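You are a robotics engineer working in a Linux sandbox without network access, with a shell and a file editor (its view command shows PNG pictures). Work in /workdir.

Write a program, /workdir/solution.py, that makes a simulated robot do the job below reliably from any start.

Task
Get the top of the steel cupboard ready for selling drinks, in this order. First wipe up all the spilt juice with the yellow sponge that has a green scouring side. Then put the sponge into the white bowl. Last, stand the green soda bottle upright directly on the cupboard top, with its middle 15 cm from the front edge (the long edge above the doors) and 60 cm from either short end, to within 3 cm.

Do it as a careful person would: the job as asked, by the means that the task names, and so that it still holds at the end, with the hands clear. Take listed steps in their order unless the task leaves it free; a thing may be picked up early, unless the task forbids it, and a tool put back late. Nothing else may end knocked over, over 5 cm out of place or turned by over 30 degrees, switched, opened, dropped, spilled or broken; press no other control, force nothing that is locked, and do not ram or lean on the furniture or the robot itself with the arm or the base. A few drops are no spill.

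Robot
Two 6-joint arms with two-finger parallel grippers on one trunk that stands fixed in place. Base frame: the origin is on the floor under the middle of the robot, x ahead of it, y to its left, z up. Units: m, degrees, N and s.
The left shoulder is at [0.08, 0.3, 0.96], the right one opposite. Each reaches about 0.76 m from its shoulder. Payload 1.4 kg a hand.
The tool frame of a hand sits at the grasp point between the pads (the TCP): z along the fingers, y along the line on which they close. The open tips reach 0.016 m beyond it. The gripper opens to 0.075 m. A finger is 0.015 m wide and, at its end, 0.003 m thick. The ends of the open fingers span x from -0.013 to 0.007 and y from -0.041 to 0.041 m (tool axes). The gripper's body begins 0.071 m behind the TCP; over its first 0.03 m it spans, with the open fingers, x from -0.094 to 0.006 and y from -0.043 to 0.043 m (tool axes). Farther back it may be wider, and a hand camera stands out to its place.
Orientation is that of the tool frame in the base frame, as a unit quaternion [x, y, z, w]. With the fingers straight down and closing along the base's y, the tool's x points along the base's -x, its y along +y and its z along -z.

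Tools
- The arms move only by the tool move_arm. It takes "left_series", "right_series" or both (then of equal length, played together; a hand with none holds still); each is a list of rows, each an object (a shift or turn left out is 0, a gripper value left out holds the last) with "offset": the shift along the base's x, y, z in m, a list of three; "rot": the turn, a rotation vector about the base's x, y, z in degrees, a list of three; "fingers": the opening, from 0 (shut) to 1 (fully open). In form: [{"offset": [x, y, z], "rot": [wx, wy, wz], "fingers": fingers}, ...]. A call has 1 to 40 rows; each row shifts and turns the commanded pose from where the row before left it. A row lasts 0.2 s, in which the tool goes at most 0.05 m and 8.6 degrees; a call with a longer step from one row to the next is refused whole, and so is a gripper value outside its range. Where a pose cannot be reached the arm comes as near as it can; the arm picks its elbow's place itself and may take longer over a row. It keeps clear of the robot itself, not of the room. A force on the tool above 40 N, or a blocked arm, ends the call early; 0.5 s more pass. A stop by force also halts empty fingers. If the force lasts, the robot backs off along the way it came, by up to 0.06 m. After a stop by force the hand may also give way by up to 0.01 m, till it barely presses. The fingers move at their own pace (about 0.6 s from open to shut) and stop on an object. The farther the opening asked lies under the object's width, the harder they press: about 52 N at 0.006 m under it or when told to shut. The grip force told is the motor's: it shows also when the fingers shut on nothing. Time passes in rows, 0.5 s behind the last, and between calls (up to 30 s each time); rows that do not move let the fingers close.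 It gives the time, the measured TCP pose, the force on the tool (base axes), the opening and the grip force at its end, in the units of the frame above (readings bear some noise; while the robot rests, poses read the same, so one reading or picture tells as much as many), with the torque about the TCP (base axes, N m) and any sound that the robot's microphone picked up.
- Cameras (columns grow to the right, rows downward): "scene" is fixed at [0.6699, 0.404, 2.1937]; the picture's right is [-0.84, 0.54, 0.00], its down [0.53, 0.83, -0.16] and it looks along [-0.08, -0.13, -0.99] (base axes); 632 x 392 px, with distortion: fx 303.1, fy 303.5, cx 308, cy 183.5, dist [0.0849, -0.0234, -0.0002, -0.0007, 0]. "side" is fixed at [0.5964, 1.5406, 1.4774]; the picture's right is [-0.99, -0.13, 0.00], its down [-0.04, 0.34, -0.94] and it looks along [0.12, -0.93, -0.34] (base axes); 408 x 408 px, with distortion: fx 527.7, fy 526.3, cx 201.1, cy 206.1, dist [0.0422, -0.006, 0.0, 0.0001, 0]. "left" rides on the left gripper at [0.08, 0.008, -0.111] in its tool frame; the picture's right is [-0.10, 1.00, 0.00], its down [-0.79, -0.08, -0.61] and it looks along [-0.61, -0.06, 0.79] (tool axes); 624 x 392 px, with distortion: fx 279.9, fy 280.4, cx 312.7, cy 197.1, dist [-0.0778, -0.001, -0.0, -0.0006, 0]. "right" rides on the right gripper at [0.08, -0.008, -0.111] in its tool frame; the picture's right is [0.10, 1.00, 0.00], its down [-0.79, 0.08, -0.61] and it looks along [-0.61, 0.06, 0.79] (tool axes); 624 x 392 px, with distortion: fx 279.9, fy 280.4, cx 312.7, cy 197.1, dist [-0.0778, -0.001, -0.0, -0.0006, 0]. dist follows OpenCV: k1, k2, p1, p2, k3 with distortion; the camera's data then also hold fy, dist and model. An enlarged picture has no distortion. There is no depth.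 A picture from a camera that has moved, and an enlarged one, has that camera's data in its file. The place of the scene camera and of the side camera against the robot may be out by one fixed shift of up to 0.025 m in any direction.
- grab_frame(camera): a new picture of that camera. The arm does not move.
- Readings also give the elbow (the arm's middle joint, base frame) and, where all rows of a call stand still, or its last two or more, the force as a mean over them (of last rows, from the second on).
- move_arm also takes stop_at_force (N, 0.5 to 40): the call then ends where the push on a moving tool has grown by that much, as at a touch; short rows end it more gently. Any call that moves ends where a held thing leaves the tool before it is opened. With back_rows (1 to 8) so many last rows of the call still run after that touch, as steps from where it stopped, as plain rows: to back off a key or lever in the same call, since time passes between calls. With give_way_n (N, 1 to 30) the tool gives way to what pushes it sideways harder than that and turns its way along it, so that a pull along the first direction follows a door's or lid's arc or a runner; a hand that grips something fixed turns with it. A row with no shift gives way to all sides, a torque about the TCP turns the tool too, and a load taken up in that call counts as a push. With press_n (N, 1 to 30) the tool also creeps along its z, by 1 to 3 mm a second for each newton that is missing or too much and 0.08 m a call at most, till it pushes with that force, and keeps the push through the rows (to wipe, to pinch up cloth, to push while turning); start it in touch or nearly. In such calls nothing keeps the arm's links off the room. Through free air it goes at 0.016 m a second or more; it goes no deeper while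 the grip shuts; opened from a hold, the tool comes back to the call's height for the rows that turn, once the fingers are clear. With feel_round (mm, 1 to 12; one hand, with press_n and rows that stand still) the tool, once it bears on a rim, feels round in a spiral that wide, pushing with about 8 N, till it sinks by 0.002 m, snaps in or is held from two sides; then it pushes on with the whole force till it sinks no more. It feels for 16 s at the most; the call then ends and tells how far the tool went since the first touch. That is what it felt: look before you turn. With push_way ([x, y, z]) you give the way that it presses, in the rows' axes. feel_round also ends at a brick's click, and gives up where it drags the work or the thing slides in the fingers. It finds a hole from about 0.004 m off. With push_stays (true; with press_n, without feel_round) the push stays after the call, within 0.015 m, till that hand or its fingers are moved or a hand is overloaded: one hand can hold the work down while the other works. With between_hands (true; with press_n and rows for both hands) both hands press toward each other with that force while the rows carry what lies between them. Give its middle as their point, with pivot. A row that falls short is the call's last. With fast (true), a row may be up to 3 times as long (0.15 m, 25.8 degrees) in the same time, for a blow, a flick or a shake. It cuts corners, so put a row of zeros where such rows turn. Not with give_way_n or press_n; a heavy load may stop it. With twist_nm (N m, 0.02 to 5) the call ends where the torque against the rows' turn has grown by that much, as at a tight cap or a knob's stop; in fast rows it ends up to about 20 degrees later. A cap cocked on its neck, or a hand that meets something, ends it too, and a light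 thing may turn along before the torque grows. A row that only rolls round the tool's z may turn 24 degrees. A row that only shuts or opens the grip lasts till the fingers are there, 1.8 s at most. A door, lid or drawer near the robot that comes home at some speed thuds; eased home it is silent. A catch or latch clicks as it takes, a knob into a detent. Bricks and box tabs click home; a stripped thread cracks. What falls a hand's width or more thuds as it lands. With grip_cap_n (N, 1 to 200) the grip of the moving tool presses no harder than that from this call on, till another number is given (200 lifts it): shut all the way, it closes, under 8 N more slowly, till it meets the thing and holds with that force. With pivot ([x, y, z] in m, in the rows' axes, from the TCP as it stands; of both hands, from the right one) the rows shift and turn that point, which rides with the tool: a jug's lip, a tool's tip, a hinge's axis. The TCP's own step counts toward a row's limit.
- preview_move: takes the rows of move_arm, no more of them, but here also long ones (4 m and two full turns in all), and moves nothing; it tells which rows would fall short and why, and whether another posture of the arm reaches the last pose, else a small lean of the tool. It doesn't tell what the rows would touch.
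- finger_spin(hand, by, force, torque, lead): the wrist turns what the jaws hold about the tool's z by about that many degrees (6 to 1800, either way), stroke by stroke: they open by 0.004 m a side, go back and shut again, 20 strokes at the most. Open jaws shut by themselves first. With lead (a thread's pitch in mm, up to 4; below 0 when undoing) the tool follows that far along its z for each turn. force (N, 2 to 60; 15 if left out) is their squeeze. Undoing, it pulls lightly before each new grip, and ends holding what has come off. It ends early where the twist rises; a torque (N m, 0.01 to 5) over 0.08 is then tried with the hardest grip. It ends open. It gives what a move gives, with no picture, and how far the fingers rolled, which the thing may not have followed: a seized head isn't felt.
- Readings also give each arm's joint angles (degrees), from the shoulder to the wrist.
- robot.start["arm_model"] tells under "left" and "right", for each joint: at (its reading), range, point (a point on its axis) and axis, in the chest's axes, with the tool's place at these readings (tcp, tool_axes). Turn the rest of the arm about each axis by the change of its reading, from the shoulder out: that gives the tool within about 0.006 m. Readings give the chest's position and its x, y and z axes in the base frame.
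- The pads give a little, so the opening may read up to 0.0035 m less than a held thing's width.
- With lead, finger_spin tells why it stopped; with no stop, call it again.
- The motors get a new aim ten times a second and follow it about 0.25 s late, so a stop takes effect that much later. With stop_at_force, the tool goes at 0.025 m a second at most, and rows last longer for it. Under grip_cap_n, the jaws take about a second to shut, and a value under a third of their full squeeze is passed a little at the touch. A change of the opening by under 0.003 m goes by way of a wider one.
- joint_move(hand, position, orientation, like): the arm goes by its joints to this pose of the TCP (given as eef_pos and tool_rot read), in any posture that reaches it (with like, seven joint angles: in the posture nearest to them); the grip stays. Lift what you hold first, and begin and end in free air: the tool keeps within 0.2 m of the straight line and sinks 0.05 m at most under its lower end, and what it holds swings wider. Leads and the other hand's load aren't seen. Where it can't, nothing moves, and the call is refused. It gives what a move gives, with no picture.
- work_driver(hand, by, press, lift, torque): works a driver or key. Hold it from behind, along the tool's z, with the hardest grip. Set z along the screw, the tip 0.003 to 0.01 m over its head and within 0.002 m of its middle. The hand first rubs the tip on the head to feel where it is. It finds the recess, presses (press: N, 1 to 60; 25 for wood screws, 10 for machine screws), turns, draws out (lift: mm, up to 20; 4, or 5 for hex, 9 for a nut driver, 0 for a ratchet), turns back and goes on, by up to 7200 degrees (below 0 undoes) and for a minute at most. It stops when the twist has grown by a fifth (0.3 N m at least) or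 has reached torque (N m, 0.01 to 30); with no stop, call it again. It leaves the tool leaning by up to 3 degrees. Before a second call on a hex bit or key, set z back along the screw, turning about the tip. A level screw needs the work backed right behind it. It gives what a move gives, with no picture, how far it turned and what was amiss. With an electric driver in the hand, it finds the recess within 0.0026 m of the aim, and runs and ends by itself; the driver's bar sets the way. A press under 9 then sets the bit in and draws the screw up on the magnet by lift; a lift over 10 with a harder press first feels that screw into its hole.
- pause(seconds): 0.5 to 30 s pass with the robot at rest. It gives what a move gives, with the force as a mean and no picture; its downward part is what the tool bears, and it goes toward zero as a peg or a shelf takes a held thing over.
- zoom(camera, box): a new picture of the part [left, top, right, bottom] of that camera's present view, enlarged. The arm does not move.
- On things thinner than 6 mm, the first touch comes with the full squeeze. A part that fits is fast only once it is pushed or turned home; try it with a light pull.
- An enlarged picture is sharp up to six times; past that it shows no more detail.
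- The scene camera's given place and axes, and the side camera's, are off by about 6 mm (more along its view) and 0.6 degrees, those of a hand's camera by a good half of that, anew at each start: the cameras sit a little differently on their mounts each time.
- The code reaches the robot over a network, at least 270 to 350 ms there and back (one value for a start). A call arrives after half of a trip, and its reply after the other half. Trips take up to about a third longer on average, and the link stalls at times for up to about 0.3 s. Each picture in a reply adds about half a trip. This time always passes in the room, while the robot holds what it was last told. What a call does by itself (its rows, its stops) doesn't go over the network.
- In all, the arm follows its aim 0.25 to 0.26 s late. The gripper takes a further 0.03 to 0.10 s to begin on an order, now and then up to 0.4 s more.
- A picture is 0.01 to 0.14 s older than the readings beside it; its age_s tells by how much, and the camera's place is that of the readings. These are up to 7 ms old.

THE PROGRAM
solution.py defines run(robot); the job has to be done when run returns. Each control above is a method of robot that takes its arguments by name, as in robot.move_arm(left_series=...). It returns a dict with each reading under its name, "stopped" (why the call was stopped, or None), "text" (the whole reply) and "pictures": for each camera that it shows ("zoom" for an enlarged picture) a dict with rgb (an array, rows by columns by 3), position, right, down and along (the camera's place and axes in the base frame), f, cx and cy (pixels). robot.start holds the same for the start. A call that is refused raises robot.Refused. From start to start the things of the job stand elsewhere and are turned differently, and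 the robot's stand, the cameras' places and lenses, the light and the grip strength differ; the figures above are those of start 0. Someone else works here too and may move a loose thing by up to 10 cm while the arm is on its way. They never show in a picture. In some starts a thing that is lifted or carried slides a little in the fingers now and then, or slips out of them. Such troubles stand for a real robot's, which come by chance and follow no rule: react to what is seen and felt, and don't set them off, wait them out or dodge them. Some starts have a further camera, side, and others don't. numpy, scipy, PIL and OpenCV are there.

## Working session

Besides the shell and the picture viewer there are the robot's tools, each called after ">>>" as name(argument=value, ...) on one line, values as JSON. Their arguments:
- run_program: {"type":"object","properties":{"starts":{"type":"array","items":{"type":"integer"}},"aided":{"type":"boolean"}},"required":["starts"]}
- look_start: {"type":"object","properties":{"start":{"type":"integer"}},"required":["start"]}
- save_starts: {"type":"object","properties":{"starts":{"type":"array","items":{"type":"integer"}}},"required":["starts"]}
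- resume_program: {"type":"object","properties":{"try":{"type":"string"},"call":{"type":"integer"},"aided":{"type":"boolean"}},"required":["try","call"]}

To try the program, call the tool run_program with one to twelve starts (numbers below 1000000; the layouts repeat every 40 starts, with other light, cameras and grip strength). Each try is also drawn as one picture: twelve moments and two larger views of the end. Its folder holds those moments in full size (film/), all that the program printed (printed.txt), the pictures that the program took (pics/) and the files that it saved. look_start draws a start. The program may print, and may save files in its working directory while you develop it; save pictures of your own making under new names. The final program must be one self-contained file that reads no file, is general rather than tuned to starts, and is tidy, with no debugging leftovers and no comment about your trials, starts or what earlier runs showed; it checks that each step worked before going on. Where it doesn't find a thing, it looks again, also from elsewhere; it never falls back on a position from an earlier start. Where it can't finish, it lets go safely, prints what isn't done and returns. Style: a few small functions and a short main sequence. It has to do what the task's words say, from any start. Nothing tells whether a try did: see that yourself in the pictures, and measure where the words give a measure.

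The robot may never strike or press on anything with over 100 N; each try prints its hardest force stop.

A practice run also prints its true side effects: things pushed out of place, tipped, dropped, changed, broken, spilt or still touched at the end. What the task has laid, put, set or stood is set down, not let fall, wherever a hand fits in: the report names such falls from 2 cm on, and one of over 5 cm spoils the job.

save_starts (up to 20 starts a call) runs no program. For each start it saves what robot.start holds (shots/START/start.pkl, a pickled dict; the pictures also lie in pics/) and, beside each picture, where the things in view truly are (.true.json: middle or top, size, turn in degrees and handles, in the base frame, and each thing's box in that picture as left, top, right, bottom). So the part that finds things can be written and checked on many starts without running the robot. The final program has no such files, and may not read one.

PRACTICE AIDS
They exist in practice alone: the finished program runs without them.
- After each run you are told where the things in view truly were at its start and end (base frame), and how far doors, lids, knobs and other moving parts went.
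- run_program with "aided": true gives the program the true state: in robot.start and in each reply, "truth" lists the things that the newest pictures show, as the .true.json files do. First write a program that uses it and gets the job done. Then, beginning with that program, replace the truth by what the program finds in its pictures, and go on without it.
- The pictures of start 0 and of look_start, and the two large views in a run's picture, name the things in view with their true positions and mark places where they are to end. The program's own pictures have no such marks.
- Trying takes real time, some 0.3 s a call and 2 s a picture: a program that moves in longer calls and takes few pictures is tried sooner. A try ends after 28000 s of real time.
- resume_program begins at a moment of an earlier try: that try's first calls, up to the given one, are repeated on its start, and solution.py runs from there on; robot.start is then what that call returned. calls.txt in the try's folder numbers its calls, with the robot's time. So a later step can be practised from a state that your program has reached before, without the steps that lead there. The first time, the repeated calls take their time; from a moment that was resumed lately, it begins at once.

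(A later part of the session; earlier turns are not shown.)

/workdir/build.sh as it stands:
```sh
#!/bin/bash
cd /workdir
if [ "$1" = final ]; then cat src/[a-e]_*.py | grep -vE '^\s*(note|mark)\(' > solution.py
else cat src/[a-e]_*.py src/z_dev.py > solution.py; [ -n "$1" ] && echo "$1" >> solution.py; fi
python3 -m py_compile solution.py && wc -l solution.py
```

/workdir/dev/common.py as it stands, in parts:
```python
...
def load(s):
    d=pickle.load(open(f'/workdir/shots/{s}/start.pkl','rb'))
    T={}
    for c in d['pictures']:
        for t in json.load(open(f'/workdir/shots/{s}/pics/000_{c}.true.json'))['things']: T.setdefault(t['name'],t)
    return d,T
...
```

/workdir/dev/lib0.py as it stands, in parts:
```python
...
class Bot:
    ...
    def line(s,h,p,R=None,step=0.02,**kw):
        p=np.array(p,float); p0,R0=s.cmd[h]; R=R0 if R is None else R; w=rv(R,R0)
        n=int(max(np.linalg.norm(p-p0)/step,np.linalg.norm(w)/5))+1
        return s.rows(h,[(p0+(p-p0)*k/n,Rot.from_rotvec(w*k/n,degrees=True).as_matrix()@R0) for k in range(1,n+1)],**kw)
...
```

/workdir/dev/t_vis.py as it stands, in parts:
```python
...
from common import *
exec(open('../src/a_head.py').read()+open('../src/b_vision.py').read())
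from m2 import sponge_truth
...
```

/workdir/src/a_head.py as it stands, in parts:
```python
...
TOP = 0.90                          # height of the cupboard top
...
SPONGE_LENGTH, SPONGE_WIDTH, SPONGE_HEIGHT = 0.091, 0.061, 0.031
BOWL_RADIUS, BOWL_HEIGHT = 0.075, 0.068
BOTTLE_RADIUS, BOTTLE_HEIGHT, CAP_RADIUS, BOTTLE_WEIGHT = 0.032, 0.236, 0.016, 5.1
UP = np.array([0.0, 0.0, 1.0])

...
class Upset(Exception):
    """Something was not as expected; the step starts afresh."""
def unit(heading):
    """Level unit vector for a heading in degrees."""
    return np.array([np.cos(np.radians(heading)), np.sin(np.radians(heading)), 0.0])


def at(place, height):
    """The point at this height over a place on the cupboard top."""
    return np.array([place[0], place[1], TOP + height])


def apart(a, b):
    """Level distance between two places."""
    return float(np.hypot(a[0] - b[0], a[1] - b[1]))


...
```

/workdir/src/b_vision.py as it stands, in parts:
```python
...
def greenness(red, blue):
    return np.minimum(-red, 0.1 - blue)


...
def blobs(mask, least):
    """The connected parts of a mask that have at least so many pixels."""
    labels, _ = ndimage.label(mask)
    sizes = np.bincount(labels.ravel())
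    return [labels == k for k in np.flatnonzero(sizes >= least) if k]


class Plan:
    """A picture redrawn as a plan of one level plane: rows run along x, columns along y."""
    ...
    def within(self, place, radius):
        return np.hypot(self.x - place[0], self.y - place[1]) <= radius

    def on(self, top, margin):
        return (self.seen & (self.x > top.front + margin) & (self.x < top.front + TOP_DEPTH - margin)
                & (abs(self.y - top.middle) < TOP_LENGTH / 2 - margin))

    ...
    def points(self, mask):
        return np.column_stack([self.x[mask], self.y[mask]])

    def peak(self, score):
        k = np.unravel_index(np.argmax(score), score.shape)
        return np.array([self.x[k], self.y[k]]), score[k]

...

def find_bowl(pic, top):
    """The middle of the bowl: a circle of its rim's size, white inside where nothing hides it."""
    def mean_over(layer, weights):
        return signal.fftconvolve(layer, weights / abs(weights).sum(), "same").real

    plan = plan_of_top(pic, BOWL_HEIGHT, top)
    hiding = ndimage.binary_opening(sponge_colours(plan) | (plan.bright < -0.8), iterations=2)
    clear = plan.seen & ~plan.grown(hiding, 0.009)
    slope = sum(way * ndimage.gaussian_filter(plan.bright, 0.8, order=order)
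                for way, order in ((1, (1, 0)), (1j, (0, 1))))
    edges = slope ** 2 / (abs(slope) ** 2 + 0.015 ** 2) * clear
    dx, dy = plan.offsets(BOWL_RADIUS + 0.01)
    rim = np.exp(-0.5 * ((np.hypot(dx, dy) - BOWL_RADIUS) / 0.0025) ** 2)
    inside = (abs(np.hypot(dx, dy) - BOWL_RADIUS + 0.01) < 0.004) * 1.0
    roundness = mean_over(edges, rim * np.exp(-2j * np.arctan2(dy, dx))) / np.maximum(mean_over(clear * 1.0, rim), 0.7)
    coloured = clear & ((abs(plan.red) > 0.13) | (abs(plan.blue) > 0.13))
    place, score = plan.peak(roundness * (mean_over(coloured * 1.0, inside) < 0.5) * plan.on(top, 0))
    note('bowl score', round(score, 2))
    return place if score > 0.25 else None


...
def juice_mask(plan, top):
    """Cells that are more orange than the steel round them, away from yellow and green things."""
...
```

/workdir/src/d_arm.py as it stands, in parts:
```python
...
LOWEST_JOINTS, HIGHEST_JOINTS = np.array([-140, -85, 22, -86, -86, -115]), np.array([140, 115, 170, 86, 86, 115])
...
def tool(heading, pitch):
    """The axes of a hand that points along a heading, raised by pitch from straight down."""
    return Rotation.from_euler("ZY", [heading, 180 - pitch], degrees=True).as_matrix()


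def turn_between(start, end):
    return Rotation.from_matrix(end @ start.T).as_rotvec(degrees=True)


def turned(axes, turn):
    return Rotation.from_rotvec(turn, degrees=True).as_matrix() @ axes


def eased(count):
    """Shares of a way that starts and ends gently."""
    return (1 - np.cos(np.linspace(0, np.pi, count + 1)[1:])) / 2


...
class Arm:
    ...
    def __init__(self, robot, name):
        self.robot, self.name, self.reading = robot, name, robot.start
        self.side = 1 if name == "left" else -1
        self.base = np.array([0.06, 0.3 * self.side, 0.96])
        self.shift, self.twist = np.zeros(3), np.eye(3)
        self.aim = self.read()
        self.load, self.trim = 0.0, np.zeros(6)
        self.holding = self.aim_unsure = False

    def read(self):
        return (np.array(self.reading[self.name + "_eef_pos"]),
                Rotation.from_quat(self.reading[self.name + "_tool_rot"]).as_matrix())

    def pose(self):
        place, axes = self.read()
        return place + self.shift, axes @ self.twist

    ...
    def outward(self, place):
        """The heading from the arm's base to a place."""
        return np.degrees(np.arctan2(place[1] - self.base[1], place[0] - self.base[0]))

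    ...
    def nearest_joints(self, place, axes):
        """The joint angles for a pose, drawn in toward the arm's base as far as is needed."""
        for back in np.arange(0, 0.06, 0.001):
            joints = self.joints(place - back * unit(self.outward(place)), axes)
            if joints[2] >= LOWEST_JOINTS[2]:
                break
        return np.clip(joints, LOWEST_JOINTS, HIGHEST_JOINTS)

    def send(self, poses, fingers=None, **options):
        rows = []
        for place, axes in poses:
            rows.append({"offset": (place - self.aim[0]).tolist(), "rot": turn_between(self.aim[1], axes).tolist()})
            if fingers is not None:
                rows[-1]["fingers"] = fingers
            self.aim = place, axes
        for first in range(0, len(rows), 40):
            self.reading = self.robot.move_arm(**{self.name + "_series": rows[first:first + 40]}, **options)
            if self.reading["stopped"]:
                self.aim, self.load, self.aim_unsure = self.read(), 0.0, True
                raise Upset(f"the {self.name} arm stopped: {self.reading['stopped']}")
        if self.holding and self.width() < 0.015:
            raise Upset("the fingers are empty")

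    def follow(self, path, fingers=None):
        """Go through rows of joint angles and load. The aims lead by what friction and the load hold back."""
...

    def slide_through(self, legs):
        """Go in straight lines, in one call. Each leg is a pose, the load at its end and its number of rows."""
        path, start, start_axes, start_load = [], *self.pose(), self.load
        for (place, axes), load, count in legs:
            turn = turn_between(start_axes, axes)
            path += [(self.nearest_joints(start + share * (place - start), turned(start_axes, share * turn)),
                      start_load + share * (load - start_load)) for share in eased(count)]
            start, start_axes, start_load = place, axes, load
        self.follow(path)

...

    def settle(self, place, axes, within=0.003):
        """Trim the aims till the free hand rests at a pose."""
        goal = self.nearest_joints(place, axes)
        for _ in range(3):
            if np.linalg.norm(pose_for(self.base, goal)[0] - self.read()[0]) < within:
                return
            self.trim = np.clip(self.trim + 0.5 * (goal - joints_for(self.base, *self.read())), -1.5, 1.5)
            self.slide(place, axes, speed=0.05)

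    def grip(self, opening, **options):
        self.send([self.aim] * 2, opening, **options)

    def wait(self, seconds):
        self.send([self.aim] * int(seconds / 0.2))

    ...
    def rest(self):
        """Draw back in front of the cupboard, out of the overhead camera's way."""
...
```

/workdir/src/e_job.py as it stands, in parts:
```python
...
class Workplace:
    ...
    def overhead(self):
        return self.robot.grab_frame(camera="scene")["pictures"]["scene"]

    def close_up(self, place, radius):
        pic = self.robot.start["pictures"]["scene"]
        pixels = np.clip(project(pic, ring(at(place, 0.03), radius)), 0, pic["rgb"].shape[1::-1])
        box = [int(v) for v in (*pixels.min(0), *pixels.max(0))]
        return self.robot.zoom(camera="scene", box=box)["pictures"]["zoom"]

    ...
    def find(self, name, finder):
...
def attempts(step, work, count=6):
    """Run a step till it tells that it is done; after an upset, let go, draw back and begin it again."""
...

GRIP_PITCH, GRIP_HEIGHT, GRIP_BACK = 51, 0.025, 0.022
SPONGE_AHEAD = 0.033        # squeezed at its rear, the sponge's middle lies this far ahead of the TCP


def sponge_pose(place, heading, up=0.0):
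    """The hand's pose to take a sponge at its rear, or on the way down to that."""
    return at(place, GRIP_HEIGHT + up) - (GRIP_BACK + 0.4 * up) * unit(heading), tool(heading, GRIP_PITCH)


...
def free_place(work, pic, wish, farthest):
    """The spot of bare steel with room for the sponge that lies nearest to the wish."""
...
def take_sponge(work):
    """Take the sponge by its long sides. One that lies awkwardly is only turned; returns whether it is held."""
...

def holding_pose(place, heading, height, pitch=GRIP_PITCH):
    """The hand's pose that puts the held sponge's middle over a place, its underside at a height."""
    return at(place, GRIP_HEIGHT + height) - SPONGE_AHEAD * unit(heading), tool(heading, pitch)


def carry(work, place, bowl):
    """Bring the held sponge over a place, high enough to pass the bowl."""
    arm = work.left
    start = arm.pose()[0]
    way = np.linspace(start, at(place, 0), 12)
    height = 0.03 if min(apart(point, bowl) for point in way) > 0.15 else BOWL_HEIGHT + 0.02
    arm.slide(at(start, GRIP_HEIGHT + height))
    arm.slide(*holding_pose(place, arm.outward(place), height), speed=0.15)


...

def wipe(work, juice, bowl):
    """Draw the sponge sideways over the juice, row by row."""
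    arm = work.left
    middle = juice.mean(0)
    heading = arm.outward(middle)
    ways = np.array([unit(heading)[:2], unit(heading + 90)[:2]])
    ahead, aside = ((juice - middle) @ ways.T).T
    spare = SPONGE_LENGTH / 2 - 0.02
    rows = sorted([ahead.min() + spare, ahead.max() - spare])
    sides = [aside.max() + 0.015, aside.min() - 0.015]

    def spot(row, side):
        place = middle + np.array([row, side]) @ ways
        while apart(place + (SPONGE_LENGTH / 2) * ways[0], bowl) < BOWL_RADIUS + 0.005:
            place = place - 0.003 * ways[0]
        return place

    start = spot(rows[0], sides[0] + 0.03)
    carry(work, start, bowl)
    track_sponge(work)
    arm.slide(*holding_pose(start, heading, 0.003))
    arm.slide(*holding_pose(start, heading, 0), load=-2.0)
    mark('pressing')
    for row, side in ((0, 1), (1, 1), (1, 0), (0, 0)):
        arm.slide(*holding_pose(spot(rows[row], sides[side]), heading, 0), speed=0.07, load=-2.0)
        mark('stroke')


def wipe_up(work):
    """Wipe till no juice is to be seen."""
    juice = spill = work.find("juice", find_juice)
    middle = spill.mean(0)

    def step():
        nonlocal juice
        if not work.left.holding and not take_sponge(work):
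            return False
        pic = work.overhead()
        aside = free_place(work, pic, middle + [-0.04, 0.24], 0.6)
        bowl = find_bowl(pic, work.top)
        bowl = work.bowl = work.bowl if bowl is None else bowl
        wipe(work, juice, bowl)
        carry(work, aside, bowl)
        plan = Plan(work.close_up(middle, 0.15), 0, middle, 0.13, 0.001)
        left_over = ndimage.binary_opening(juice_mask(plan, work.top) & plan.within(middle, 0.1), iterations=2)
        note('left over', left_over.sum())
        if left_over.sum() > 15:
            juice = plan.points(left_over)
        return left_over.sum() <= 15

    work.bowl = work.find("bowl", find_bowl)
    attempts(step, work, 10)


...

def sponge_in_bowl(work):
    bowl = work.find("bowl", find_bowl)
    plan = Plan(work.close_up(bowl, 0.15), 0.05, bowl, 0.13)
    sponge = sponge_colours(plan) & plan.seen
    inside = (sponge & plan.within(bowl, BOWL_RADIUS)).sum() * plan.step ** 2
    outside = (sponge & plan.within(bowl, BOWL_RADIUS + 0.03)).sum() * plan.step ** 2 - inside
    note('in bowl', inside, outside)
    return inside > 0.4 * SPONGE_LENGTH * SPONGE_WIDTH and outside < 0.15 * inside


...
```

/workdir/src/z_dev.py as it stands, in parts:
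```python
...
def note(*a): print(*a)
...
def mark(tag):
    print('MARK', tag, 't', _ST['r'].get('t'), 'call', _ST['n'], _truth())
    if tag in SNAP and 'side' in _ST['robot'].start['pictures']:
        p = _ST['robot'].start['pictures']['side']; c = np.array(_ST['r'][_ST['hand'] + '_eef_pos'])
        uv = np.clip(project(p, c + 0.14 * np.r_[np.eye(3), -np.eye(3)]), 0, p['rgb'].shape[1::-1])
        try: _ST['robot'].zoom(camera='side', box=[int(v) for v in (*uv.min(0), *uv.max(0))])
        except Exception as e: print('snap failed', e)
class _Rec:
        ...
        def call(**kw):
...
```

```bash
cd /workdir/dev && cat common.py && cat > f1.py <<'E'
import glob
from common import *
rows=[]
for d in sorted(glob.glob('../runs/01[45]_*')):
    L=pickle.load(open(d+'/log.pkl','rb'))
    for k,e in enumerate(L):
        if e[0]=='move_arm' and 'left_series' in e[2]:
            r=e[1];q=r['left_joint angles'];rows.append((q[3],np.linalg.norm(r['left_wrist_force']),d[-7:],k,r['left_wrist_force'],q,r['t']))
rows.sort(key=lambda r:r[0])
for r in rows[:45]: print(r[0],round(r[1],1),*r[2:])
a=np.array([r[:2] for r in rows])
for lo,hi in((0,25),(25,30),(30,35),(35,40),(40,50),(50,60),(60,80),(80,180)):
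    m=(a[:,0]>=lo)&(a[:,0]<hi)
    if m.any(): print(lo,hi,m.sum(),np.median(a[m,1]).round(1),a[m,1].max().round(1))
E
python3 f1.py
```

```text
import json,pickle,numpy as np,os,cv2
def load(s):
    d=pickle.load(open(f'/workdir/shots/{s}/start.pkl','rb'))
    T={}
    for c in d['pictures']:
        for t in json.load(open(f'/workdir/shots/{s}/pics/000_{c}.true.json'))['things']: T.setdefault(t['name'],t)
    return d,T
def proj(p,P):
    P=np.asarray(P,float); q=P-p['position']
    z=q@p['along']; x=q@p['right']/z; y=q@p['down']/z
    k=p.get('dist'); 
    if k is not None:
        r2=x*x+y*y; g=1+k[0]*r2+k[1]*r2*r2+k[4]*r2**3
        x,y=x*g+2*k[2]*x*y+k[3]*(r2+2*x*x), y*g+k[2]*(r2+2*y*y)+2*k[3]*x*y
    return np.stack([p['cx']+p['f']*x,p['cy']+p.get('fy',p['f'])*y],-1)
def ortho(p,z,x0,x1,y0,y1,res):
    # rows: x decreasing downward ; cols: y decreasing to right
    xs=np.arange(x1,x0,-res); ys=np.arange(y1,y0,-res)
    X,Y=np.meshgrid(xs,ys,indexing='ij')
    uv=proj(p,np.stack([X,Y,np.full_like(X,z)],-1)).astype(np.float32)
    return cv2.remap(p['rgb'],uv[...,0],uv[...,1],cv2.INTER_CUBIC)
def save(n,im): cv2.imwrite(n,np.ascontiguousarray(im[...,::-1]))
def grid(ims,n):
    ims=list(ims)
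    while len(ims)%n: ims.append(np.zeros_like(ims[0]))
    return np.vstack([np.hstack(ims[i:i+n]) for i in range(0,len(ims),n)])
18.0 0.6 start11 54 [0.0, 0.1, 0.6] [20.6, 70.3, 0.0, 18.0, 24.3, 90.1, -2.2] 101.2
18.8 7.0 start11 48 [-6.7, 2.0, 0.8] [20.9, 64.7, 0.0, 18.8, 30.2, 90.6, -2.1] 91.5
19.1 16.9 _start1 63 [-15.5, -0.1, 6.7] [1.4, 62.6, 0.0, 19.1, 49.0, 91.0, -1.0] 120.7
20.0 5.4 _start4 36 [5.0, -1.5, -1.4] [8.6, 61.9, 0.0, 20.0, 40.1, 90.7, -4.4] 70.6
20.1 0.8 start11 56 [0.1, 0.5, 0.6] [20.5, 70.0, 0.0, 20.1, 23.3, 90.1, -2.2] 103.0
20.4 6.0 start10 37 [-5.5, 2.3, -0.3] [20.8, 66.7, 0.0, 20.4, 21.2, 94.9, 0.2] 67.2
20.5 2.2 start11 51 [-0.1, -1.8, -1.3] [20.5, 65.5, 0.0, 20.5, 27.8, 90.5, -2.3] 95.3
20.8 4.0 start11 50 [-3.6, -0.1, 1.8] [20.4, 66.2, 0.0, 20.8, 28.4, 89.9, -2.4] 93.7
21.0 7.1 _start2 39 [-6.9, 0.0, -1.8] [2.7, 62.4, 0.0, 21.0, 35.0, 89.5, 1.5] 75.0
21.0 8.6 _start3 36 [8.5, -1.2, -0.1] [10.2, 65.4, 0.0, 21.0, 25.9, 86.8, -2.8] 63.6
21.6 1.8 start11 58 [-0.7, 1.1, -1.2] [20.6, 69.6, 0.0, 21.6, 22.2, 90.1, -2.2] 105.8
21.7 4.6 _start9 51 [-4.3, 1.7, -0.3] [14.6, 67.5, 0.0, 21.7, 18.8, 91.1, -1.7] 95.2
21.8 7.9 _start2 40 [-7.9, 0.6, -0.6] [2.4, 63.4, 0.0, 21.8, 34.1, 89.3, 1.4] 76.7
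22.0 5.4 _start6 39 [-5.2, 1.3, -0.5] [7.0, 64.2, 0.0, 22.0, 31.6, 90.4, -1.5] 70.5
22.2 8.0 _start8 40 [7.9, -0.9, 0.4] [4.4, 67.5, 0.0, 22.2, 20.1, 89.3, -0.4] 73.2
22.4 13.9 _start8 41 [-13.7, 0.5, -2.2] [4.3, 67.1, 0.0, 22.4, 21.5, 89.2, -0.3] 75.0
22.4 1.5 start11 57 [1.2, -0.8, -0.5] [20.6, 69.4, 0.0, 22.4, 21.7, 90.1, -2.2] 104.5
22.9 2.6 _start7 37 [-2.6, 0.1, 0.4] [12.8, 62.2, 0.0, 22.9, 31.7, 91.2, 2.1] 64.6
23.0 8.1 start11 53 [7.8, -2.2, -0.1] [20.4, 65.0, 0.0, 23.0, 26.6, 90.2, -2.3] 98.7
23.0 1.7 _start9 53 [-1.2, 1.0, -0.6] [14.7, 67.2, 0.0, 23.0, 19.1, 91.0, -1.8] 99.0
23.1 7.5 _start6 36 [7.3, -0.9, 1.5] [6.7, 61.7, 0.0, 23.1, 32.0, 90.2, -1.3] 66.8
23.3 10.9 _start5 38 [10.6, -2.7, 0.5] [16.6, 65.8, 0.0, 23.3, 28.7, 87.8, -4.1] 71.5
23.4 9.9 _start5 40 [9.6, -2.4, 0.3] [16.6, 65.8, 0.0, 23.4, 28.7, 87.8, -4.1] 74.3
23.6 2.3 _start8 42 [1.7, -1.6, 0.0] [4.3, 65.9, 0.0, 23.6, 19.4, 88.9, -0.4] 77.3
23.6 1.3 _start8 48 [1.3, 0.3, 0.1] [4.4, 69.6, 0.0, 23.6, 15.7, 89.1, -0.1] 88.9
23.7 11.2 start11 52 [-10.3, 4.1, -1.5] [20.6, 63.8, 0.0, 23.7, 25.9, 90.5, -2.3] 97.1
23.9 6.2 _start8 47 [-6.0, 1.4, -0.5] [4.4, 69.5, 0.0, 23.9, 15.6, 89.1, -0.1] 87.0
23.9 2.6 _start5 36 [2.2, 0.0, -1.4] [16.6, 66.3, 0.0, 23.9, 30.0, 87.9, -4.1] 68.7
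23.9 12.9 _start9 54 [-12.3, 3.8, 0.6] [14.5, 70.6, 0.0, 23.9, 14.2, 91.0, -1.7] 101.9
24.0 3.7 _start9 57 [-3.7, -0.5, 0.3] [14.6, 70.9, 0.0, 24.0, 13.5, 91.1, -1.5] 107.7
24.1 4.5 _start9 49 [-3.9, 0.4, -2.3] [14.6, 64.5, 0.0, 24.1, 20.0, 91.1, -1.8] 92.9
24.1 6.4 _start9 56 [6.1, -1.5, 1.0] [14.6, 70.8, 0.0, 24.1, 13.6, 91.0, -1.5] 105.4
24.1 3.5 _start9 58 [3.2, -1.2, 0.6] [14.6, 70.8, 0.0, 24.1, 13.1, 91.1, -1.5] 109.1
24.2 11.9 _start8 46 [-11.8, 0.4, -1.1] [4.4, 69.5, 0.0, 24.2, 15.3, 89.0, -0.2] 84.9
24.2 6.0 _start7 39 [5.8, -0.2, 1.6] [12.5, 64.3, 0.0, 24.2, 29.5, 91.0, 2.1] 66.5
24.4 6.8 start10 39 [-6.6, 1.6, -0.2] [20.4, 66.8, 0.0, 24.4, 16.7, 94.4, 0.3] 69.6
24.5 9.6 start10 46 [-8.6, 3.0, -3.0] [20.3, 63.2, 0.0, 24.5, 20.2, 94.7, 0.2] 84.2
24.8 10.6 _start1 65 [10.5, -0.5, 1.7] [1.4, 62.8, 0.0, 24.8, 51.8, 92.1, -1.0] 123.5
24.9 12.6 _start8 44 [-12.5, 1.1, -0.3] [4.4, 69.7, 0.0, 24.9, 14.7, 89.1, -0.1] 81.7
24.9 6.5 _start6 38 [6.2, -1.1, 1.5] [6.9, 63.5, 0.0, 24.9, 29.4, 90.5, -1.3] 69.0
24.9 7.6 _start7 40 [-6.9, 0.4, -3.1] [12.4, 63.9, 0.0, 24.9, 29.0, 90.8, 2.2] 67.9
25.1 1.3 _start4 38 [0.4, -0.9, 0.9] [8.4, 61.9, 0.0, 25.1, 34.6, 90.1, -4.9] 72.9
25.1 11.3 _start1 48 [-11.3, 0.2, -0.3] [2.5, 62.2, 0.0, 25.1, 14.0, 87.6, -0.3] 91.0
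25.1 5.7 start10 43 [-5.1, 2.5, -0.1] [20.6, 69.9, 0.0, 25.1, 11.9, 94.6, 0.4] 80.4
25.1 5.5 start10 44 [-5.3, 1.3, 0.2] [20.5, 69.9, 0.0, 25.1, 11.9, 94.5, 0.4] 81.8
0 25 41 6.4 16.9
25 30 24 8.6 12.4
30 35 11 4.9 9.9
35 40 11 8.9 18.2
40 50 8 9.1 13.3
50 60 11 7.5 13.2
60 80 80 6.1 14.3
80 180 254 3.7 10.6
```

```bash
cd /workdir/dev && cat > f2.py <<'E'
import sys
from common import *
L=pickle.load(open('../runs/'+sys.argv[1]+'/log.pkl','rb'));h=sys.argv[4] if len(sys.argv)>4 else 'left'
for k,e in enumerate(L):
    if int(sys.argv[2])<=k<=int(sys.argv[3]):
        r=e[1];T={t['name']:t['centre'] for t in r.get('truth',[])}
        if e[0]=='move_arm':
            rows=e[2].get(h+'_series')
            if rows is None: continue
            print(k,'move',len(rows),'sum',np.sum([x['offset'] for x in rows],0).round(3),np.sum([x['rot'] for x in rows],0).round(1),'t',r['t'],r[h+'_eef_pos'],r[h+'_joint angles'],'F',r[h+'_wrist_force'],'w',r[h+'_width'],T.get('sponge'),T.get('cereal bowl'))
        else: print(k,e[0],e[2],r.get('t'),r.get(h+'_eef_pos'),r.get(h+'_joint angles'),T.get('sponge'))
E
python3 f2.py 015_start1 42 56; python3 f2.py 015_start5 34 43; python3 - <<'E'
import pickle
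L=pickle.load(open('/workdir/runs/015_start1/log.pkl','rb'))
for k,e in enumerate(L):
    if e[1].get('stopped'): print(k,e[1]['text'][:1500]); print([ (x['offset'],x['rot']) for x in e[2]['left_series']][:2])
E
```

```text
55 t: 102.4
left_eef_pos: [0.7993, 0.2684, 0.9819]
left_tool_rot: [0.032, 0.789, -0.022, 0.613]
left_wrist_force: [8.2, -0.7, -0.5]
left_torque: [0.05, 0.13, 0.02]
left_width: 0.0446
left_grip_force: 5.9
left_joint angles: [2.0, 70.0, 0.0, 26.1, 8.2, 87.7, -0.9]
left_elbow: [0.3303, 0.289, 1.051]
right_eef_pos: [0.3295, -0.3503, 1.0305]
right_tool_rot: [0.0, 0.965, -0.002, 0.261]
right_wrist_force: [0.4, -0.8, 0.6]
right_torque: [-0.01, 0.04, 0.03]
right_width: 0.0751
right_grip_force: 0.0
right_joint angles: [-12.5, -16.5, 0.0, 109.4, 57.5, 83.9, -10.8]
right_elbow: [0.0058, -0.2867, 1.2138]
left joints allow a turn about the tool's z of: [110.0, -120.0]
chest position: [0.0001, 0.0001, 0.9601]
chest axes: [[1.0, 0.0, 0.0], [0.0, 1.0, 0.0], [0.0, 0.0, 1.0]]
stops so far: 1, the hardest at 40 N
stopped in row 11 (left hand): the force on the tool passed its limit at 40 N (the readings are from after the stop); the commanded pose is now the measured one
[([0.002115007955894921, -9.08461188540155e-05, -0.00837469555717818], [-0.0016218437407881515, 0.44705850324248364, 0.045236060146919]), ([0.0016888275588946566, 0.00018746068877534272, -0.004910725888889411], [-0.04836098223750651, -0.20432699598728474, 0.1321185317740337])]
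65 t: 123.5
left_eef_pos: [0.6798, 0.2923, 0.9392]
left_tool_rot: [0.013, 0.938, 0.016, 0.347]
left_wrist_force: [10.5, -0.5, 1.7]
left_torque: [0.01, 0.07, -0.03]
left_width: 0.0752
left_grip_force: 0.1
left_joint angles: [1.4, 62.8, 0.0, 24.8, 51.8, 92.1, -1.0]
left_elbow: [0.3137, 0.2943, 1.0822]
right_eef_pos: [0.3295, -0.3503, 1.0304]
right_tool_rot: [0.0, 0.965, -0.002, 0.261]
right_wrist_force: [0.9, 0.2, 0.7]
right_torque: [0.02, -0.01, 0.01]
right_width: 0.0751
right_grip_force: 0.1
right_joint angles: [-12.5, -16.5, 0.0, 109.5, 57.5, 83.9, -10.8]
right_elbow: [0.0058, -0.2867, 1.2138]
left joints allow a turn about the tool's z of: [120.0, -120.0]
chest position: [0.0001, 0.0001, 0.9601]
chest axes: [[1.0, 0.0, 0.0], [0.0, 1.0, 0.0], [0.0, 0.0, 1.0]]
stops so far: 2, the hardest at 40 N
stopped in row 2 (left hand): the force on the tool passed its limit at 40 N (the readings are from after the stop); the commanded pose is now the measured one
[([0.0036510258620344738, 0.0022701563028204585, 0.03855198020282535], [0.4241496136563433, -4.4681342770133075, 0.5598254664781143]), ([0.0012721757370077746, 0.0022291788523507994, 0.02094918301192139], [0.4487426846905673, -2.28639846502192, 0.5866353510337239])]Traceback (most recent call last):
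  File "/workdir/dev/f2.py", line 6, in <module>
    r=e[1];T={t['name']:t['centre'] for t in r.get('truth',[])}
                        ~^^^^^^^^^^
KeyError: 'centre'
Traceback (most recent call last):
  File "/workdir/dev/f2.py", line 6, in <module>
    r=e[1];T={t['name']:t['centre'] for t in r.get('truth',[])}
                        ~^^^^^^^^^^
KeyError: 'centre'
```

```bash
cd /workdir/dev && sed -i "s/t\['centre'\] for/t.get('centre') for/" f2.py && python3 f2.py 015_start1 42 56; python3 f2.py 015_start5 34 43
```

```text
42 move 10 sum [-0.041  0.164 -0.007] [-0.5  0.6 23.3] t 82.4 [0.5937, 0.3489, 0.9633] [-5.5, 23.9, 0.0, 92.7, 11.1, 89.3, -0.1] F [5.0, -0.1, 0.1] w 0.0448 [0.612, 0.348, 0.941] [0.828, 0.263, 0.934]
43 pic {'camera': 'scene', 'box': [294, 185, 360, 252]} None None None [0.612, 0.348, 0.941]
44 pic {'camera': 'scene'} None None None [0.612, 0.348, 0.941]
45 move 6 sum [-0.001 -0.001  0.061] [-0.   0.5 -0.1] t 85.7 [0.5916, 0.3486, 1.0192] [-5.5, 22.1, 0.0, 82.2, 23.7, 89.2, 0.1] F [-4.3, -0.4, -4.4] w 0.0448 [0.61, 0.348, 0.997] [0.828, 0.263, 0.934]
46 move 9 sum [ 0.131 -0.094 -0.005] [  0.5 -21.3  -9.9] t 88.3 [0.7193, 0.2581, 1.0273] [3.2, 40.5, 0.0, 68.8, -3.0, 88.4, 0.1] F [-7.9, 0.3, -2.8] w 0.0448 [0.743, 0.26, 1.007] [0.828, 0.263, 0.934]
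47 pic {'camera': 'scene'} None None None [0.743, 0.26, 1.007]
48 move 6 sum [0.057 0.009 0.007] [ 0.  -0.2  0.5] t 91.0 [0.7812, 0.2611, 1.0652] [2.5, 62.2, 0.0, 25.1, 14.0, 87.6, -0.3] F [-11.3, 0.2, -0.3] w 0.0448 [0.794, 0.259, 0.994] [0.828, 0.263, 0.934]
49 pic {'camera': 'scene'} None None None [0.794, 0.259, 0.993]
50 move 7 sum [0. 0. 0.] [0. 0. 0.] t 93.7 [0.7784, 0.2617, 1.0466] [2.5, 62.7, 0.0, 25.5, 16.1, 87.6, -0.3] F [-10.7, 0.0, -3.1] w 0.0448 [0.791, 0.259, 1.023] [0.828, 0.263, 0.934]
51 pic {'camera': 'scene'} None None None [0.791, 0.259, 1.023]
52 move 7 sum [0. 0. 0.] [0. 0. 0.] t 96.4 [0.7784, 0.2619, 1.0466] [2.5, 62.7, 0.0, 25.5, 16.2, 87.6, -0.3] F [-12.2, 0.4, -2.1] w 0.0448 [0.791, 0.26, 1.023] [0.828, 0.263, 0.934]
53 pic {'camera': 'scene'} None None None [0.791, 0.26, 1.023]
54 move 6 sum [ 0.006  0.006 -0.025] [ 0.   0.8 -0. ] t 99.1 [0.7881, 0.2678, 1.0091] [1.9, 66.6, 0.0, 25.5, 13.6, 87.1, -0.6] F [11.2, -1.0, 1.5] w 0.0448 [0.801, 0.265, 0.99] [0.828, 0.263, 0.934]
55 move 11 sum [ 0.01  -0.    -0.038] [-0.4  0.7  0.7] t 102.4 [0.7993, 0.2684, 0.9819] [2.0, 70.0, 0.0, 26.1, 8.2, 87.7, -0.9] F [8.2, -0.7, -0.5] w 0.0446 [0.811, 0.268, 0.963] [0.823, 0.265, 0.937]
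56 move 2 sum [ 0.  0. -0.] [0. 0. 0.] t 104.2 [0.797, 0.2682, 0.9919] [2.0, 68.8, 0.0, 26.4, 8.9, 87.5, -0.9] F [-10.8, 0.4, -1.9] w 0.0441 [0.81, 0.267, 0.968] [0.826, 0.264, 0.934]
34 move 12 sum [ 0.109 -0.188 -0.005] [ -2.6 -16.4 -18.8] t 65.5 [0.657, 0.1223, 1.0016] [16.2, 36.4, 0.0, 72.9, 7.3, 87.4, -4.3] F [-1.0, 0.4, 1.0] w 0.0469 [0.666, 0.117, 1.014] [0.752, 0.089, 0.934]
35 pic {'camera': 'scene'} None None None [0.666, 0.117, 1.014]
36 move 7 sum [ 0.067 -0.023 -0.005] [-0.2  0.3  0.8] t 68.7 [0.7231, 0.0994, 0.9661] [16.6, 66.3, 0.0, 23.9, 30.0, 87.9, -4.1] F [2.2, 0.0, -1.4] w 0.0469 [0.742, 0.093, 1.041] [0.752, 0.089, 0.934]
37 pic {'camera': 'scene'} None None None [0.741, 0.093, 1.054]
38 move 7 sum [0. 0. 0.] [0. 0. 0.] t 71.5 [0.7272, 0.0984, 0.9804] [16.6, 65.8, 0.0, 23.3, 28.7, 87.8, -4.1] F [10.6, -2.7, 0.5] w 0.0469 [0.728, 0.097, 0.988] [0.752, 0.089, 0.934]
39 pic {'camera': 'scene'} None None None [0.728, 0.097, 0.988]
40 move 7 sum [0. 0. 0.] [0. 0. 0.] t 74.3 [0.7271, 0.0983, 0.9805] [16.6, 65.8, 0.0, 23.4, 28.7, 87.8, -4.1] F [9.6, -2.4, 0.3] w 0.0469 [0.728, 0.096, 0.988] [0.752, 0.089, 0.934]
41 pic {'camera': 'scene'} None None None [0.728, 0.096, 0.988]
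```

```bash
cd /workdir && sed -n 50,58p runs/015_start1/calls.txt | cut -c1-150; cat > solution.py <<'E'
import numpy as np
def run(robot):
    for k in range(16):
        r=robot.move_arm(left_series=[{"offset":[0.0008,0,-0.0035]},{"offset":[0,0,0]}])
        T={t['name']:t.get('centre') for t in r.get('truth',[])}
        print(k,r['left_eef_pos'],r['left_joint angles'],r['left_wrist_force'],r['left_torque'],T.get('sponge'),T.get('cereal bowl'),(r['stopped'] or '')[:20])
E
```

```text
50 93.7 s move_arm
51 94.0 s grab_frame
52 96.4 s move_arm
53 96.7 s grab_frame
54 99.1 s move_arm
55 102.4 s move_arm
56 104.2 s move_arm
57 105.6 s move_arm
58 107.8 s move_arm
```

>>> resume_program(try="015_start1", call=54, aided=true)

```text
start 1: the program ran to its end; ended at 118 s after 16 calls; force stops 0; side effects: cereal bowl is still touched; sponge is still touched; picture: runs/016_start1/film.png
truly, at the start (base frame, m): sponge middle [0.55, 0.343, 0.916]; cereal bowl middle [0.828, 0.263, 0.934], turned 2.0 degrees; soda bottle middle [0.62, -0.1, 1.02], turned 0.0 degrees; steel cupboard top top [0.792, 0.15, 0.9], turned -90.0 degrees; plastic plate middle [0.62, -0.1, 0.906], turned 0.0 degrees; lid middle [0.62, -0.1, 1.132], turned 0.0 degrees; urn tap lever middle [0.753, -0.23, 1.073], turned to 0.0 degrees (shut 0.0, open 60.0); dish cloth middle [0.701, 0.569, 0.901]; urn heat dial middle [0.8, -0.17, 0.951], turned to 180.0 degrees (shut 180.0, open 0.0); right steel cupboard sliding door middle [0.564, -0.116, 0.528], slid to 0.0 (shut 0.0, open 0.44)
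truly, at the end (base frame, m): sponge middle [0.818, 0.266, 0.967]; cereal bowl middle [0.828, 0.263, 0.934], turned 2.0 degrees; soda bottle middle [0.62, -0.1, 1.02], turned 0.0 degrees; steel cupboard top top [0.792, 0.15, 0.9], turned -90.0 degrees; lunch box clip middle [0.92, 0.33, 0.945], turned to 0.0 degrees (shut 0.0, open 95.0); lunch box lid middle [0.995, 0.33, 0.967], turned to -0.0 degrees (shut 0.0, open 105.0); lunch box middle [0.998, 0.33, 0.921], turned -90.0 degrees; dish cloth middle [0.701, 0.569, 0.901]; urn cord middle [1.035, 0.003, 0.948]; urn plug middle [1.095, 0.04, 1.12], turned -90.0 degrees; lid middle [0.62, -0.1, 1.132], turned 0.0 degrees; plastic plate middle [0.62, -0.1, 0.906], turned 0.0 degrees; spray bottle middle [0.958, 0.65, 1.035], turned -90.0 degrees; urn heat dial middle [0.8, -0.17, 0.951], turned to 180.0 degrees (shut 180.0, open 0.0); urn tap lever middle [0.753, -0.23, 1.073], turned to 0.0 degrees (shut 0.0, open 60.0)
truly, parts that move: urn tap lever turns from 0 (shut) to 60 (open) degrees: 0 at the start, 0 to 0 on the way, 0 at the end; urn heat dial turns from 180 (shut) to 0 (open) degrees: 180 at the start, 180 to 180 on the way, 180 at the end; right steel cupboard sliding door slides from 0 (shut) to 440 (open) mm: 0 at the start, 0 to 0 on the way, 0 at the end; lunch box clip turns from 0 (shut) to 95 (open) degrees: 0 at the start, 0 to 0 on the way, 0 at the end; lunch box lid turns from 0 (shut) to 105 (open) degrees: -0 at the start, -0 to -0 on the way, -0 at the end; left steel cupboard sliding door slides from 0 (shut) to 440 (open) mm: 0 at the start, 0 to 0 on the way, 0 at the end
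0 [0.7896, 0.268, 1.0088] [1.9, 66.9, 0.0, 25.3, 12.9, 87.2, -0.4] [2.8, -0.3, 1.0] [-0.07, 0.09, 0.01] [0.803, 0.265, 0.984] [0.828, 0.263, 0.934] 
1 [0.7906, 0.2682, 1.0027] [1.9, 67.0, 0.0, 26.5, 11.8, 87.1, -0.4] [9.2, -1.8, 1.8] [-0.1, 0.07, 0.02] [0.805, 0.265, 0.978] [0.828, 0.263, 0.934] 
2 [0.7909, 0.2686, 1.0017] [1.9, 66.7, 0.0, 27.4, 11.0, 87.1, -0.4] [-3.7, -0.6, -1.4] [-0.06, 0.0, 0.04] [0.806, 0.265, 0.977] [0.828, 0.263, 0.934] 
3 [0.7913, 0.2686, 0.9987] [1.8, 66.8, 0.0, 27.8, 10.5, 87.1, -0.4] [-2.8, -0.7, -0.2] [-0.03, 0.03, 0.1] [0.807, 0.265, 0.975] [0.828, 0.263, 0.934] 
4 [0.7921, 0.2685, 0.9975] [1.8, 67.1, 0.0, 27.5, 10.4, 87.2, -0.4] [6.5, 0.4, 0.9] [-0.03, 0.1, 0.07] [0.807, 0.266, 0.973] [0.828, 0.263, 0.934] 
5 [0.793, 0.269, 0.993] [1.8, 67.4, 0.0, 28.1, 9.6, 87.1, -0.4] [7.7, -0.1, 2.1] [-0.06, 0.11, 0.03] [0.809, 0.266, 0.969] [0.828, 0.263, 0.934] 
6 [0.7931, 0.269, 0.9936] [1.8, 67.3, 0.0, 28.3, 9.4, 87.1, -0.4] [0.6, -0.4, 0.8] [-0.04, 0.05, 0.03] [0.809, 0.266, 0.97] [0.828, 0.263, 0.934] 
7 [0.7933, 0.269, 0.9932] [1.8, 67.2, 0.0, 28.4, 9.2, 87.1, -0.4] [-3.8, -0.3, 0.2] [-0.04, 0.06, 0.03] [0.809, 0.266, 0.97] [0.828, 0.263, 0.934] 
8 [0.7961, 0.2687, 0.9907] [1.8, 67.8, 0.0, 28.6, 7.6, 87.2, -0.6] [2.7, -0.1, 1.9] [0.03, 0.1, 0.03] [0.812, 0.266, 0.967] [0.828, 0.263, 0.934] 
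9 [0.7962, 0.2691, 0.9904] [1.8, 67.7, 0.0, 29.1, 7.2, 87.1, -0.6] [-1.4, 0.3, 1.2] [-0.01, 0.02, 0.05] [0.813, 0.266, 0.967] [0.828, 0.263, 0.934] 
10 [0.7963, 0.269, 0.9899] [1.8, 67.6, 0.0, 29.4, 7.0, 87.1, -0.6] [-7.5, -0.4, 0.0] [-0.01, 0.0, 0.08] [0.813, 0.266, 0.967] [0.828, 0.263, 0.934] 
11 [0.798, 0.2691, 0.9898] [1.8, 68.0, 0.0, 29.1, 6.2, 87.1, -0.6] [5.8, 0.1, 2.1] [0.04, 0.16, 0.05] [0.815, 0.266, 0.967] [0.828, 0.263, 0.934] 
12 [0.7987, 0.2692, 0.9893] [1.8, 68.1, 0.0, 29.3, 5.8, 87.1, -0.7] [8.9, -1.7, 4.2] [0.04, 0.19, 0.1] [0.815, 0.266, 0.967] [0.828, 0.263, 0.934] 
13 [0.7995, 0.2692, 0.9891] [1.8, 68.0, 0.0, 29.8, 5.0, 87.1, -0.7] [-11.8, -0.4, 0.8] [0.03, 0.0, 0.08] [0.817, 0.266, 0.967] [0.828, 0.263, 0.934] 
14 [0.8004, 0.2689, 0.9887] [1.8, 68.3, 0.0, 29.4, 4.9, 87.1, -0.7] [-9.0, 0.3, 1.8] [0.03, 0.14, 0.04] [0.817, 0.266, 0.967] [0.828, 0.263, 0.934] 
15 [0.8018, 0.2693, 0.9887] [1.8, 68.7, 0.0, 29.0, 4.4, 87.1, -0.8] [2.3, -1.2, 4.4] [0.03, 0.22, 0.06] [0.818, 0.266, 0.967] [0.828, 0.263, 0.934]
```

```bash
cd /workdir && cp -r src src_bak1 && python3 - <<'E'
import re
def sub(f,a,b):
    s=open(f).read(); assert s.count(a)==1,(f,a,s.count(a)); open(f,'w').write(s.replace(a,b))
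f='src/d_arm.py'
sub(f,'''            if joints[2] >= LOWEST_JOINTS[2]:
                break
        return np.clip(joints, LOWEST_JOINTS, HIGHEST_JOINTS)
''','''            if joints[2] >= LOWEST_JOINTS[2]:
                return np.clip(joints, LOWEST_JOINTS, HIGHEST_JOINTS)
        raise Upset("the place is out of reach")
''')
sub(f,'''            rows.append({"offset": (place - self.aim[0]).tolist(), "rot": turn_between(self.aim[1], axes).tolist()})
            if fingers is not None:
                rows[-1]["fingers"] = fingers
            self.aim = place, axes
''','''            offset, turn = place - self.aim[0], turn_between(self.aim[1], axes)
            parts = 1 + int(max(np.linalg.norm(offset) / 0.049, np.linalg.norm(turn) / 8.5))
            row = {"offset": (offset / parts).tolist(), "rot": (turn / parts).tolist()}
            rows += parts * [row if fingers is None else {**row, "fingers": fingers}]
            self.aim = place, axes
''')
s=open(f).read()
a=s.index('    def slide_through'); b=s.index('    def settle')
s=s[:a]+'''    def line(self, start, end):
        """The joint angles along the straight line between two poses, and the degrees gone up to each."""
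        turn = turn_between(start[1], end[1])
        joints = np.array([self.nearest_joints(start[0] + share * (end[0] - start[0]), turned(start[1], share * turn))
                           for share in np.linspace(0, 1, 16)])
        return joints, np.r_[0, np.cumsum(np.linalg.norm(np.diff(joints, axis=0), axis=1) + 1e-6)]

    def slide_through(self, legs):
        """Go in straight lines, in one call. Each leg is a pose, the load at its end and its number of rows.

        The joints, not the hand, start and stop gently: a jolt sets the stretched arm swinging.
        """
        path, start, start_load = [], self.pose(), self.load
        for end, load, count in legs:
            joints, gone = self.line(start, end)
            path += [(np.array([np.interp(share * gone[-1], gone, joint) for joint in joints.T]),
                      start_load + share * (load - start_load)) for share in eased(count)]
            start, start_load = end, load
        self.follow(path)

    def slide(self, place, axes=None, speed=0.1, load=0.0):
        """Go to a pose in a straight line. The load is a weight to bear, or below zero a push down."""
        start = self.pose()
        end = place, start[1] if axes is None else axes
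        count = max(7.5 * np.linalg.norm(place - start[0]) / speed, self.line(start, end)[1][-1] / 3.5)
        self.slide_through([(end, load, 2 + int(count + 1.2 * abs(load - self.load)))])

'''+s[b:]
open(f,'w').write(s)

f='src/b_vision.py'
sub(f,'''def find_bowl(pic, top):
    """The middle of the bowl: a circle of its rim's size, white inside where nothing hides it."""
''','''def find_bowl(pic, top, near=None):
    """The middle of the bowl: a circle of its rim's size, white inside where nothing hides it."""
''')
sub(f,'''    place, score = plan.peak(roundness * (mean_over(coloured * 1.0, inside) < 0.5) * plan.on(top, 0))
''','''    region = plan.within(ARM_BASES["left"], 0.9) if near is None else plan.within(near, 0.115)
    place, score = plan.peak(roundness * (mean_over(coloured * 1.0, inside) < 0.5) * plan.on(top, 0) * region)
''')
sub('src/a_head.py','''UP = np.array''','''ARM_BASES = {"left": np.array([0.06, 0.3, 0.96]), "right": np.array([0.06, -0.3, 0.96])}
UP = np.array''')
sub('src/a_head.py','''BOTTLE_RADIUS, BOTTLE_HEIGHT, CAP_RADIUS, BOTTLE_WEIGHT = 0.032, 0.236, 0.016, 5.1''','''BOTTLE_HEIGHT, CAP_RADIUS, BOTTLE_WEIGHT = 0.236, 0.016, 5.1''')
sub('src/d_arm.py','''        self.side = 1 if name == "left" else -1
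        self.base = np.array([0.06, 0.3 * self.side, 0.96])
''','''        self.base = ARM_BASES[name]
        self.side = np.sign(self.base[1])
''')

f='src/e_job.py'
s=open(f).read()
a=s.index('def carry('); b=s.index('def wipe(')
s=s[:a]+'''def carry(arm, place, bowl):
    """Bring the held sponge low over a place, passing in front of the bowl."""
    start, axes = arm.pose()
    start = start + SPONGE_AHEAD * unit(arm.outward(start))
    stops = [place]
    if min(apart(point, bowl) for point in np.linspace(start[:2], place[:2], 12)) < BOWL_RADIUS + 0.06:
        radius = apart(bowl, arm.base) - BOWL_RADIUS - 0.065
        stops = [arm.base + min(radius, apart(end, arm.base)) * unit(arm.outward(end)) for end in (start, place)] + stops
    arm.slide(at(arm.pose()[0], GRIP_HEIGHT + CARRY_HEIGHT))
    for stop in stops:
        arm.slide(*holding_pose(stop, arm.outward(stop), CARRY_HEIGHT), speed=0.15)


def sponge_offset(arm, pic, level_pitch):
    """How far the far end of the held sponge is seen from where it should be; zero if it is hidden."""
    place, axes = arm.pose()
    along = axes @ tool(0, level_pitch)[0]
    end = place + (SPONGE_AHEAD + SPONGE_LENGTH / 2) * along + (SPONGE_HEIGHT - GRIP_HEIGHT) * UP
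    plan = Plan(pic, end[2] - TOP, end, 0.1, 0.001)
    parts = blobs((greenness(plan.red, plan.blue) > 0.2) & plan.seen & plan.within(end, 0.07), 500)
    if not parts:
        return np.zeros(3)
    heading = np.degrees(np.arctan2(along[1], along[0]))
    ways = np.array([unit(heading), unit(heading + 90)])
    ahead, aside = ways[:, :2] @ (plan.points(max(parts, key=np.sum)) - end[:2]).T
    tip = np.percentile(ahead, 98)
    right, left = np.percentile(aside[ahead > tip - 0.02], [2, 98])
    note('track', round(1000 * tip), round(500 * (left + right)), 'width', round(1000 * (left - right)))
    return [tip, (left + right) / 2] @ ways if left - right > SPONGE_WIDTH - 0.015 else np.zeros(3)


def track_sponge(work, level_pitch=GRIP_PITCH):
    """Correct the left hand's place by the sponge that it holds, once that is seen to stay put."""
    for _ in range(3):
        pic = work.overhead()
        offset = sponge_offset(work.left, pic, level_pitch)
        work.left.shift = work.left.shift + offset
        if np.linalg.norm(offset) < 0.008:
            break
        work.left.wait(1.0)
    return pic


'''+s[b:]
s=s.replace('''    carry(work, start, bowl)
''','''    carry(arm, start, bowl)
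''')
s=s.replace('''GRIP_PITCH, GRIP_HEIGHT, GRIP_BACK = 51, 0.025, 0.022
''','''GRIP_PITCH, GRIP_HEIGHT, GRIP_BACK, CARRY_HEIGHT = 51, 0.025, 0.022, 0.025
FLAT_PITCH, BOWL_PITCH = 84, 72
''')
a=s.index('def wipe_up('); b=s.index('def sponge_in_bowl')
s=s[:a]+'''def parking_place(work):
    """A free spot for the sponge at the front edge, left of the middle."""
    return free_place(work, work.overhead(), (work.top.front + 0.065, work.top.middle + 0.19), 0.6)


def wipe_up(work):
    """Wipe till no juice is to be seen."""
    juice = work.find("juice", find_juice)
    middle = juice.mean(0)

    def step():
        nonlocal juice
        if not work.left.holding and not take_sponge(work):
            return False
        bowl = work.find("bowl", find_bowl)
        wipe(work, juice, bowl)
        carry(work.left, parking_place(work), bowl)
        plan = Plan(work.close_up(middle, 0.15), 0, middle, 0.13, 0.001)
        left_over = ndimage.binary_opening(juice_mask(plan, work.top) & plan.within(middle, 0.1), iterations=2)
        note('left over', left_over.sum())
        if left_over.sum() > 15:
            juice = plan.points(left_over)
        return left_over.sum() <= 15

    attempts(step, work, 10)


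def flatten_grip(arm, place):
    """Lay the sponge down and take it again with a flat hand, which reaches farther into the bowl.

    This is done at the front edge, where the hand's camera can hang below the top.
    """
    heading = arm.outward(place)
    arm.slide(*holding_pose(place, heading, 0), speed=0.05, load=-1.0)
    arm.holding = False
    arm.grip(1)
    mark('laid')
    arm.slide(*sponge_pose(place, heading, pitch=FLAT_PITCH))
    arm.settle(*sponge_pose(place, heading, pitch=FLAT_PITCH))
    mark('flat')
    arm.grip(0, grip_cap_n=10)
    arm.holding = True
    arm.slide(arm.pose()[0] + 0.03 * UP, speed=0.06)
    mark('lifted')


def lay_in_bowl(work, bowl):
    arm = work.left

    def over(height, back=0.0):
        heading = arm.outward(bowl)
        return at(bowl, BOWL_HEIGHT + 0.002 + height) - (0.028 + back) * unit(heading), tool(heading, BOWL_PITCH)

    arm.slide(at(arm.pose()[0], BOWL_HEIGHT + 0.06))
    for back in (0.1, 0.0, 0.0):
        arm.slide(*over(0.06, back), speed=0.15)
        seen = find_bowl(track_sponge(work, FLAT_PITCH), work.top, near=bowl)
        note('bowl', seen)
        if seen is not None and apart(seen, bowl) > 0.013:
            bowl = seen
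        elif not back:
            break
    arm.slide(*over(0.04))
    arm.settle(*over(0.04), within=0.005)
    arm.slide(*over(0), speed=0.025)
    mark('in bowl')
    arm.holding = False
    for opening in (0.7, 0.85, 1.0):
        arm.grip(opening)
    mark('released')
    arm.slide(*over(0.06, 0.03))
    arm.rest()


def stow_sponge(work):
    """Lay the sponge into the bowl, till it is seen there."""
    def step():
        if not work.left.holding:
            if sponge_in_bowl(work):
                return True
            if not take_sponge(work):
                return False
        bowl, place = work.find("bowl", find_bowl), parking_place(work)
        if apart(place, work.left.pose()[0]) > SPONGE_AHEAD + 0.02:
            carry(work.left, place, bowl)
        flatten_grip(work.left, place)
        lay_in_bowl(work, bowl)
        return False

    attempts(step, work, 8)


'''+s[b:]
s=s.replace('''def sponge_pose(place, heading, up=0.0):''','''def sponge_pose(place, heading, up=0.0, pitch=GRIP_PITCH):''').replace('''(GRIP_BACK + 0.4 * up) * unit(heading), tool(heading, GRIP_PITCH)''','''(GRIP_BACK + 0.4 * up) * unit(heading), tool(heading, pitch)''')
s=s.replace('''def holding_pose(place, heading, height, pitch=GRIP_PITCH):''','''def holding_pose(place, heading, height):''').replace('''SPONGE_AHEAD * unit(heading), tool(heading, pitch)''','''SPONGE_AHEAD * unit(heading), tool(heading, GRIP_PITCH)''')
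open(f,'w').write(s)
E
./build.sh "SNAP=('in bowl','released','laid','flat')"; python3 - <<'E'
import pickle
print([s for s in range(40) if 'side' in pickle.load(open(f'/workdir/shots/{s}/start.pkl','rb'))['pictures']])
E
```

```text
1021 solution.py
[0, 1, 2, 3, 4, 5, 6, 7, 8, 9, 10, 11, 12, 13, 14, 15, 16, 17, 18, 19, 20, 21, 22, 23, 24, 25, 26, 27, 28, 29, 30, 31, 32, 33, 34, 35, 36, 37, 38, 39]
```

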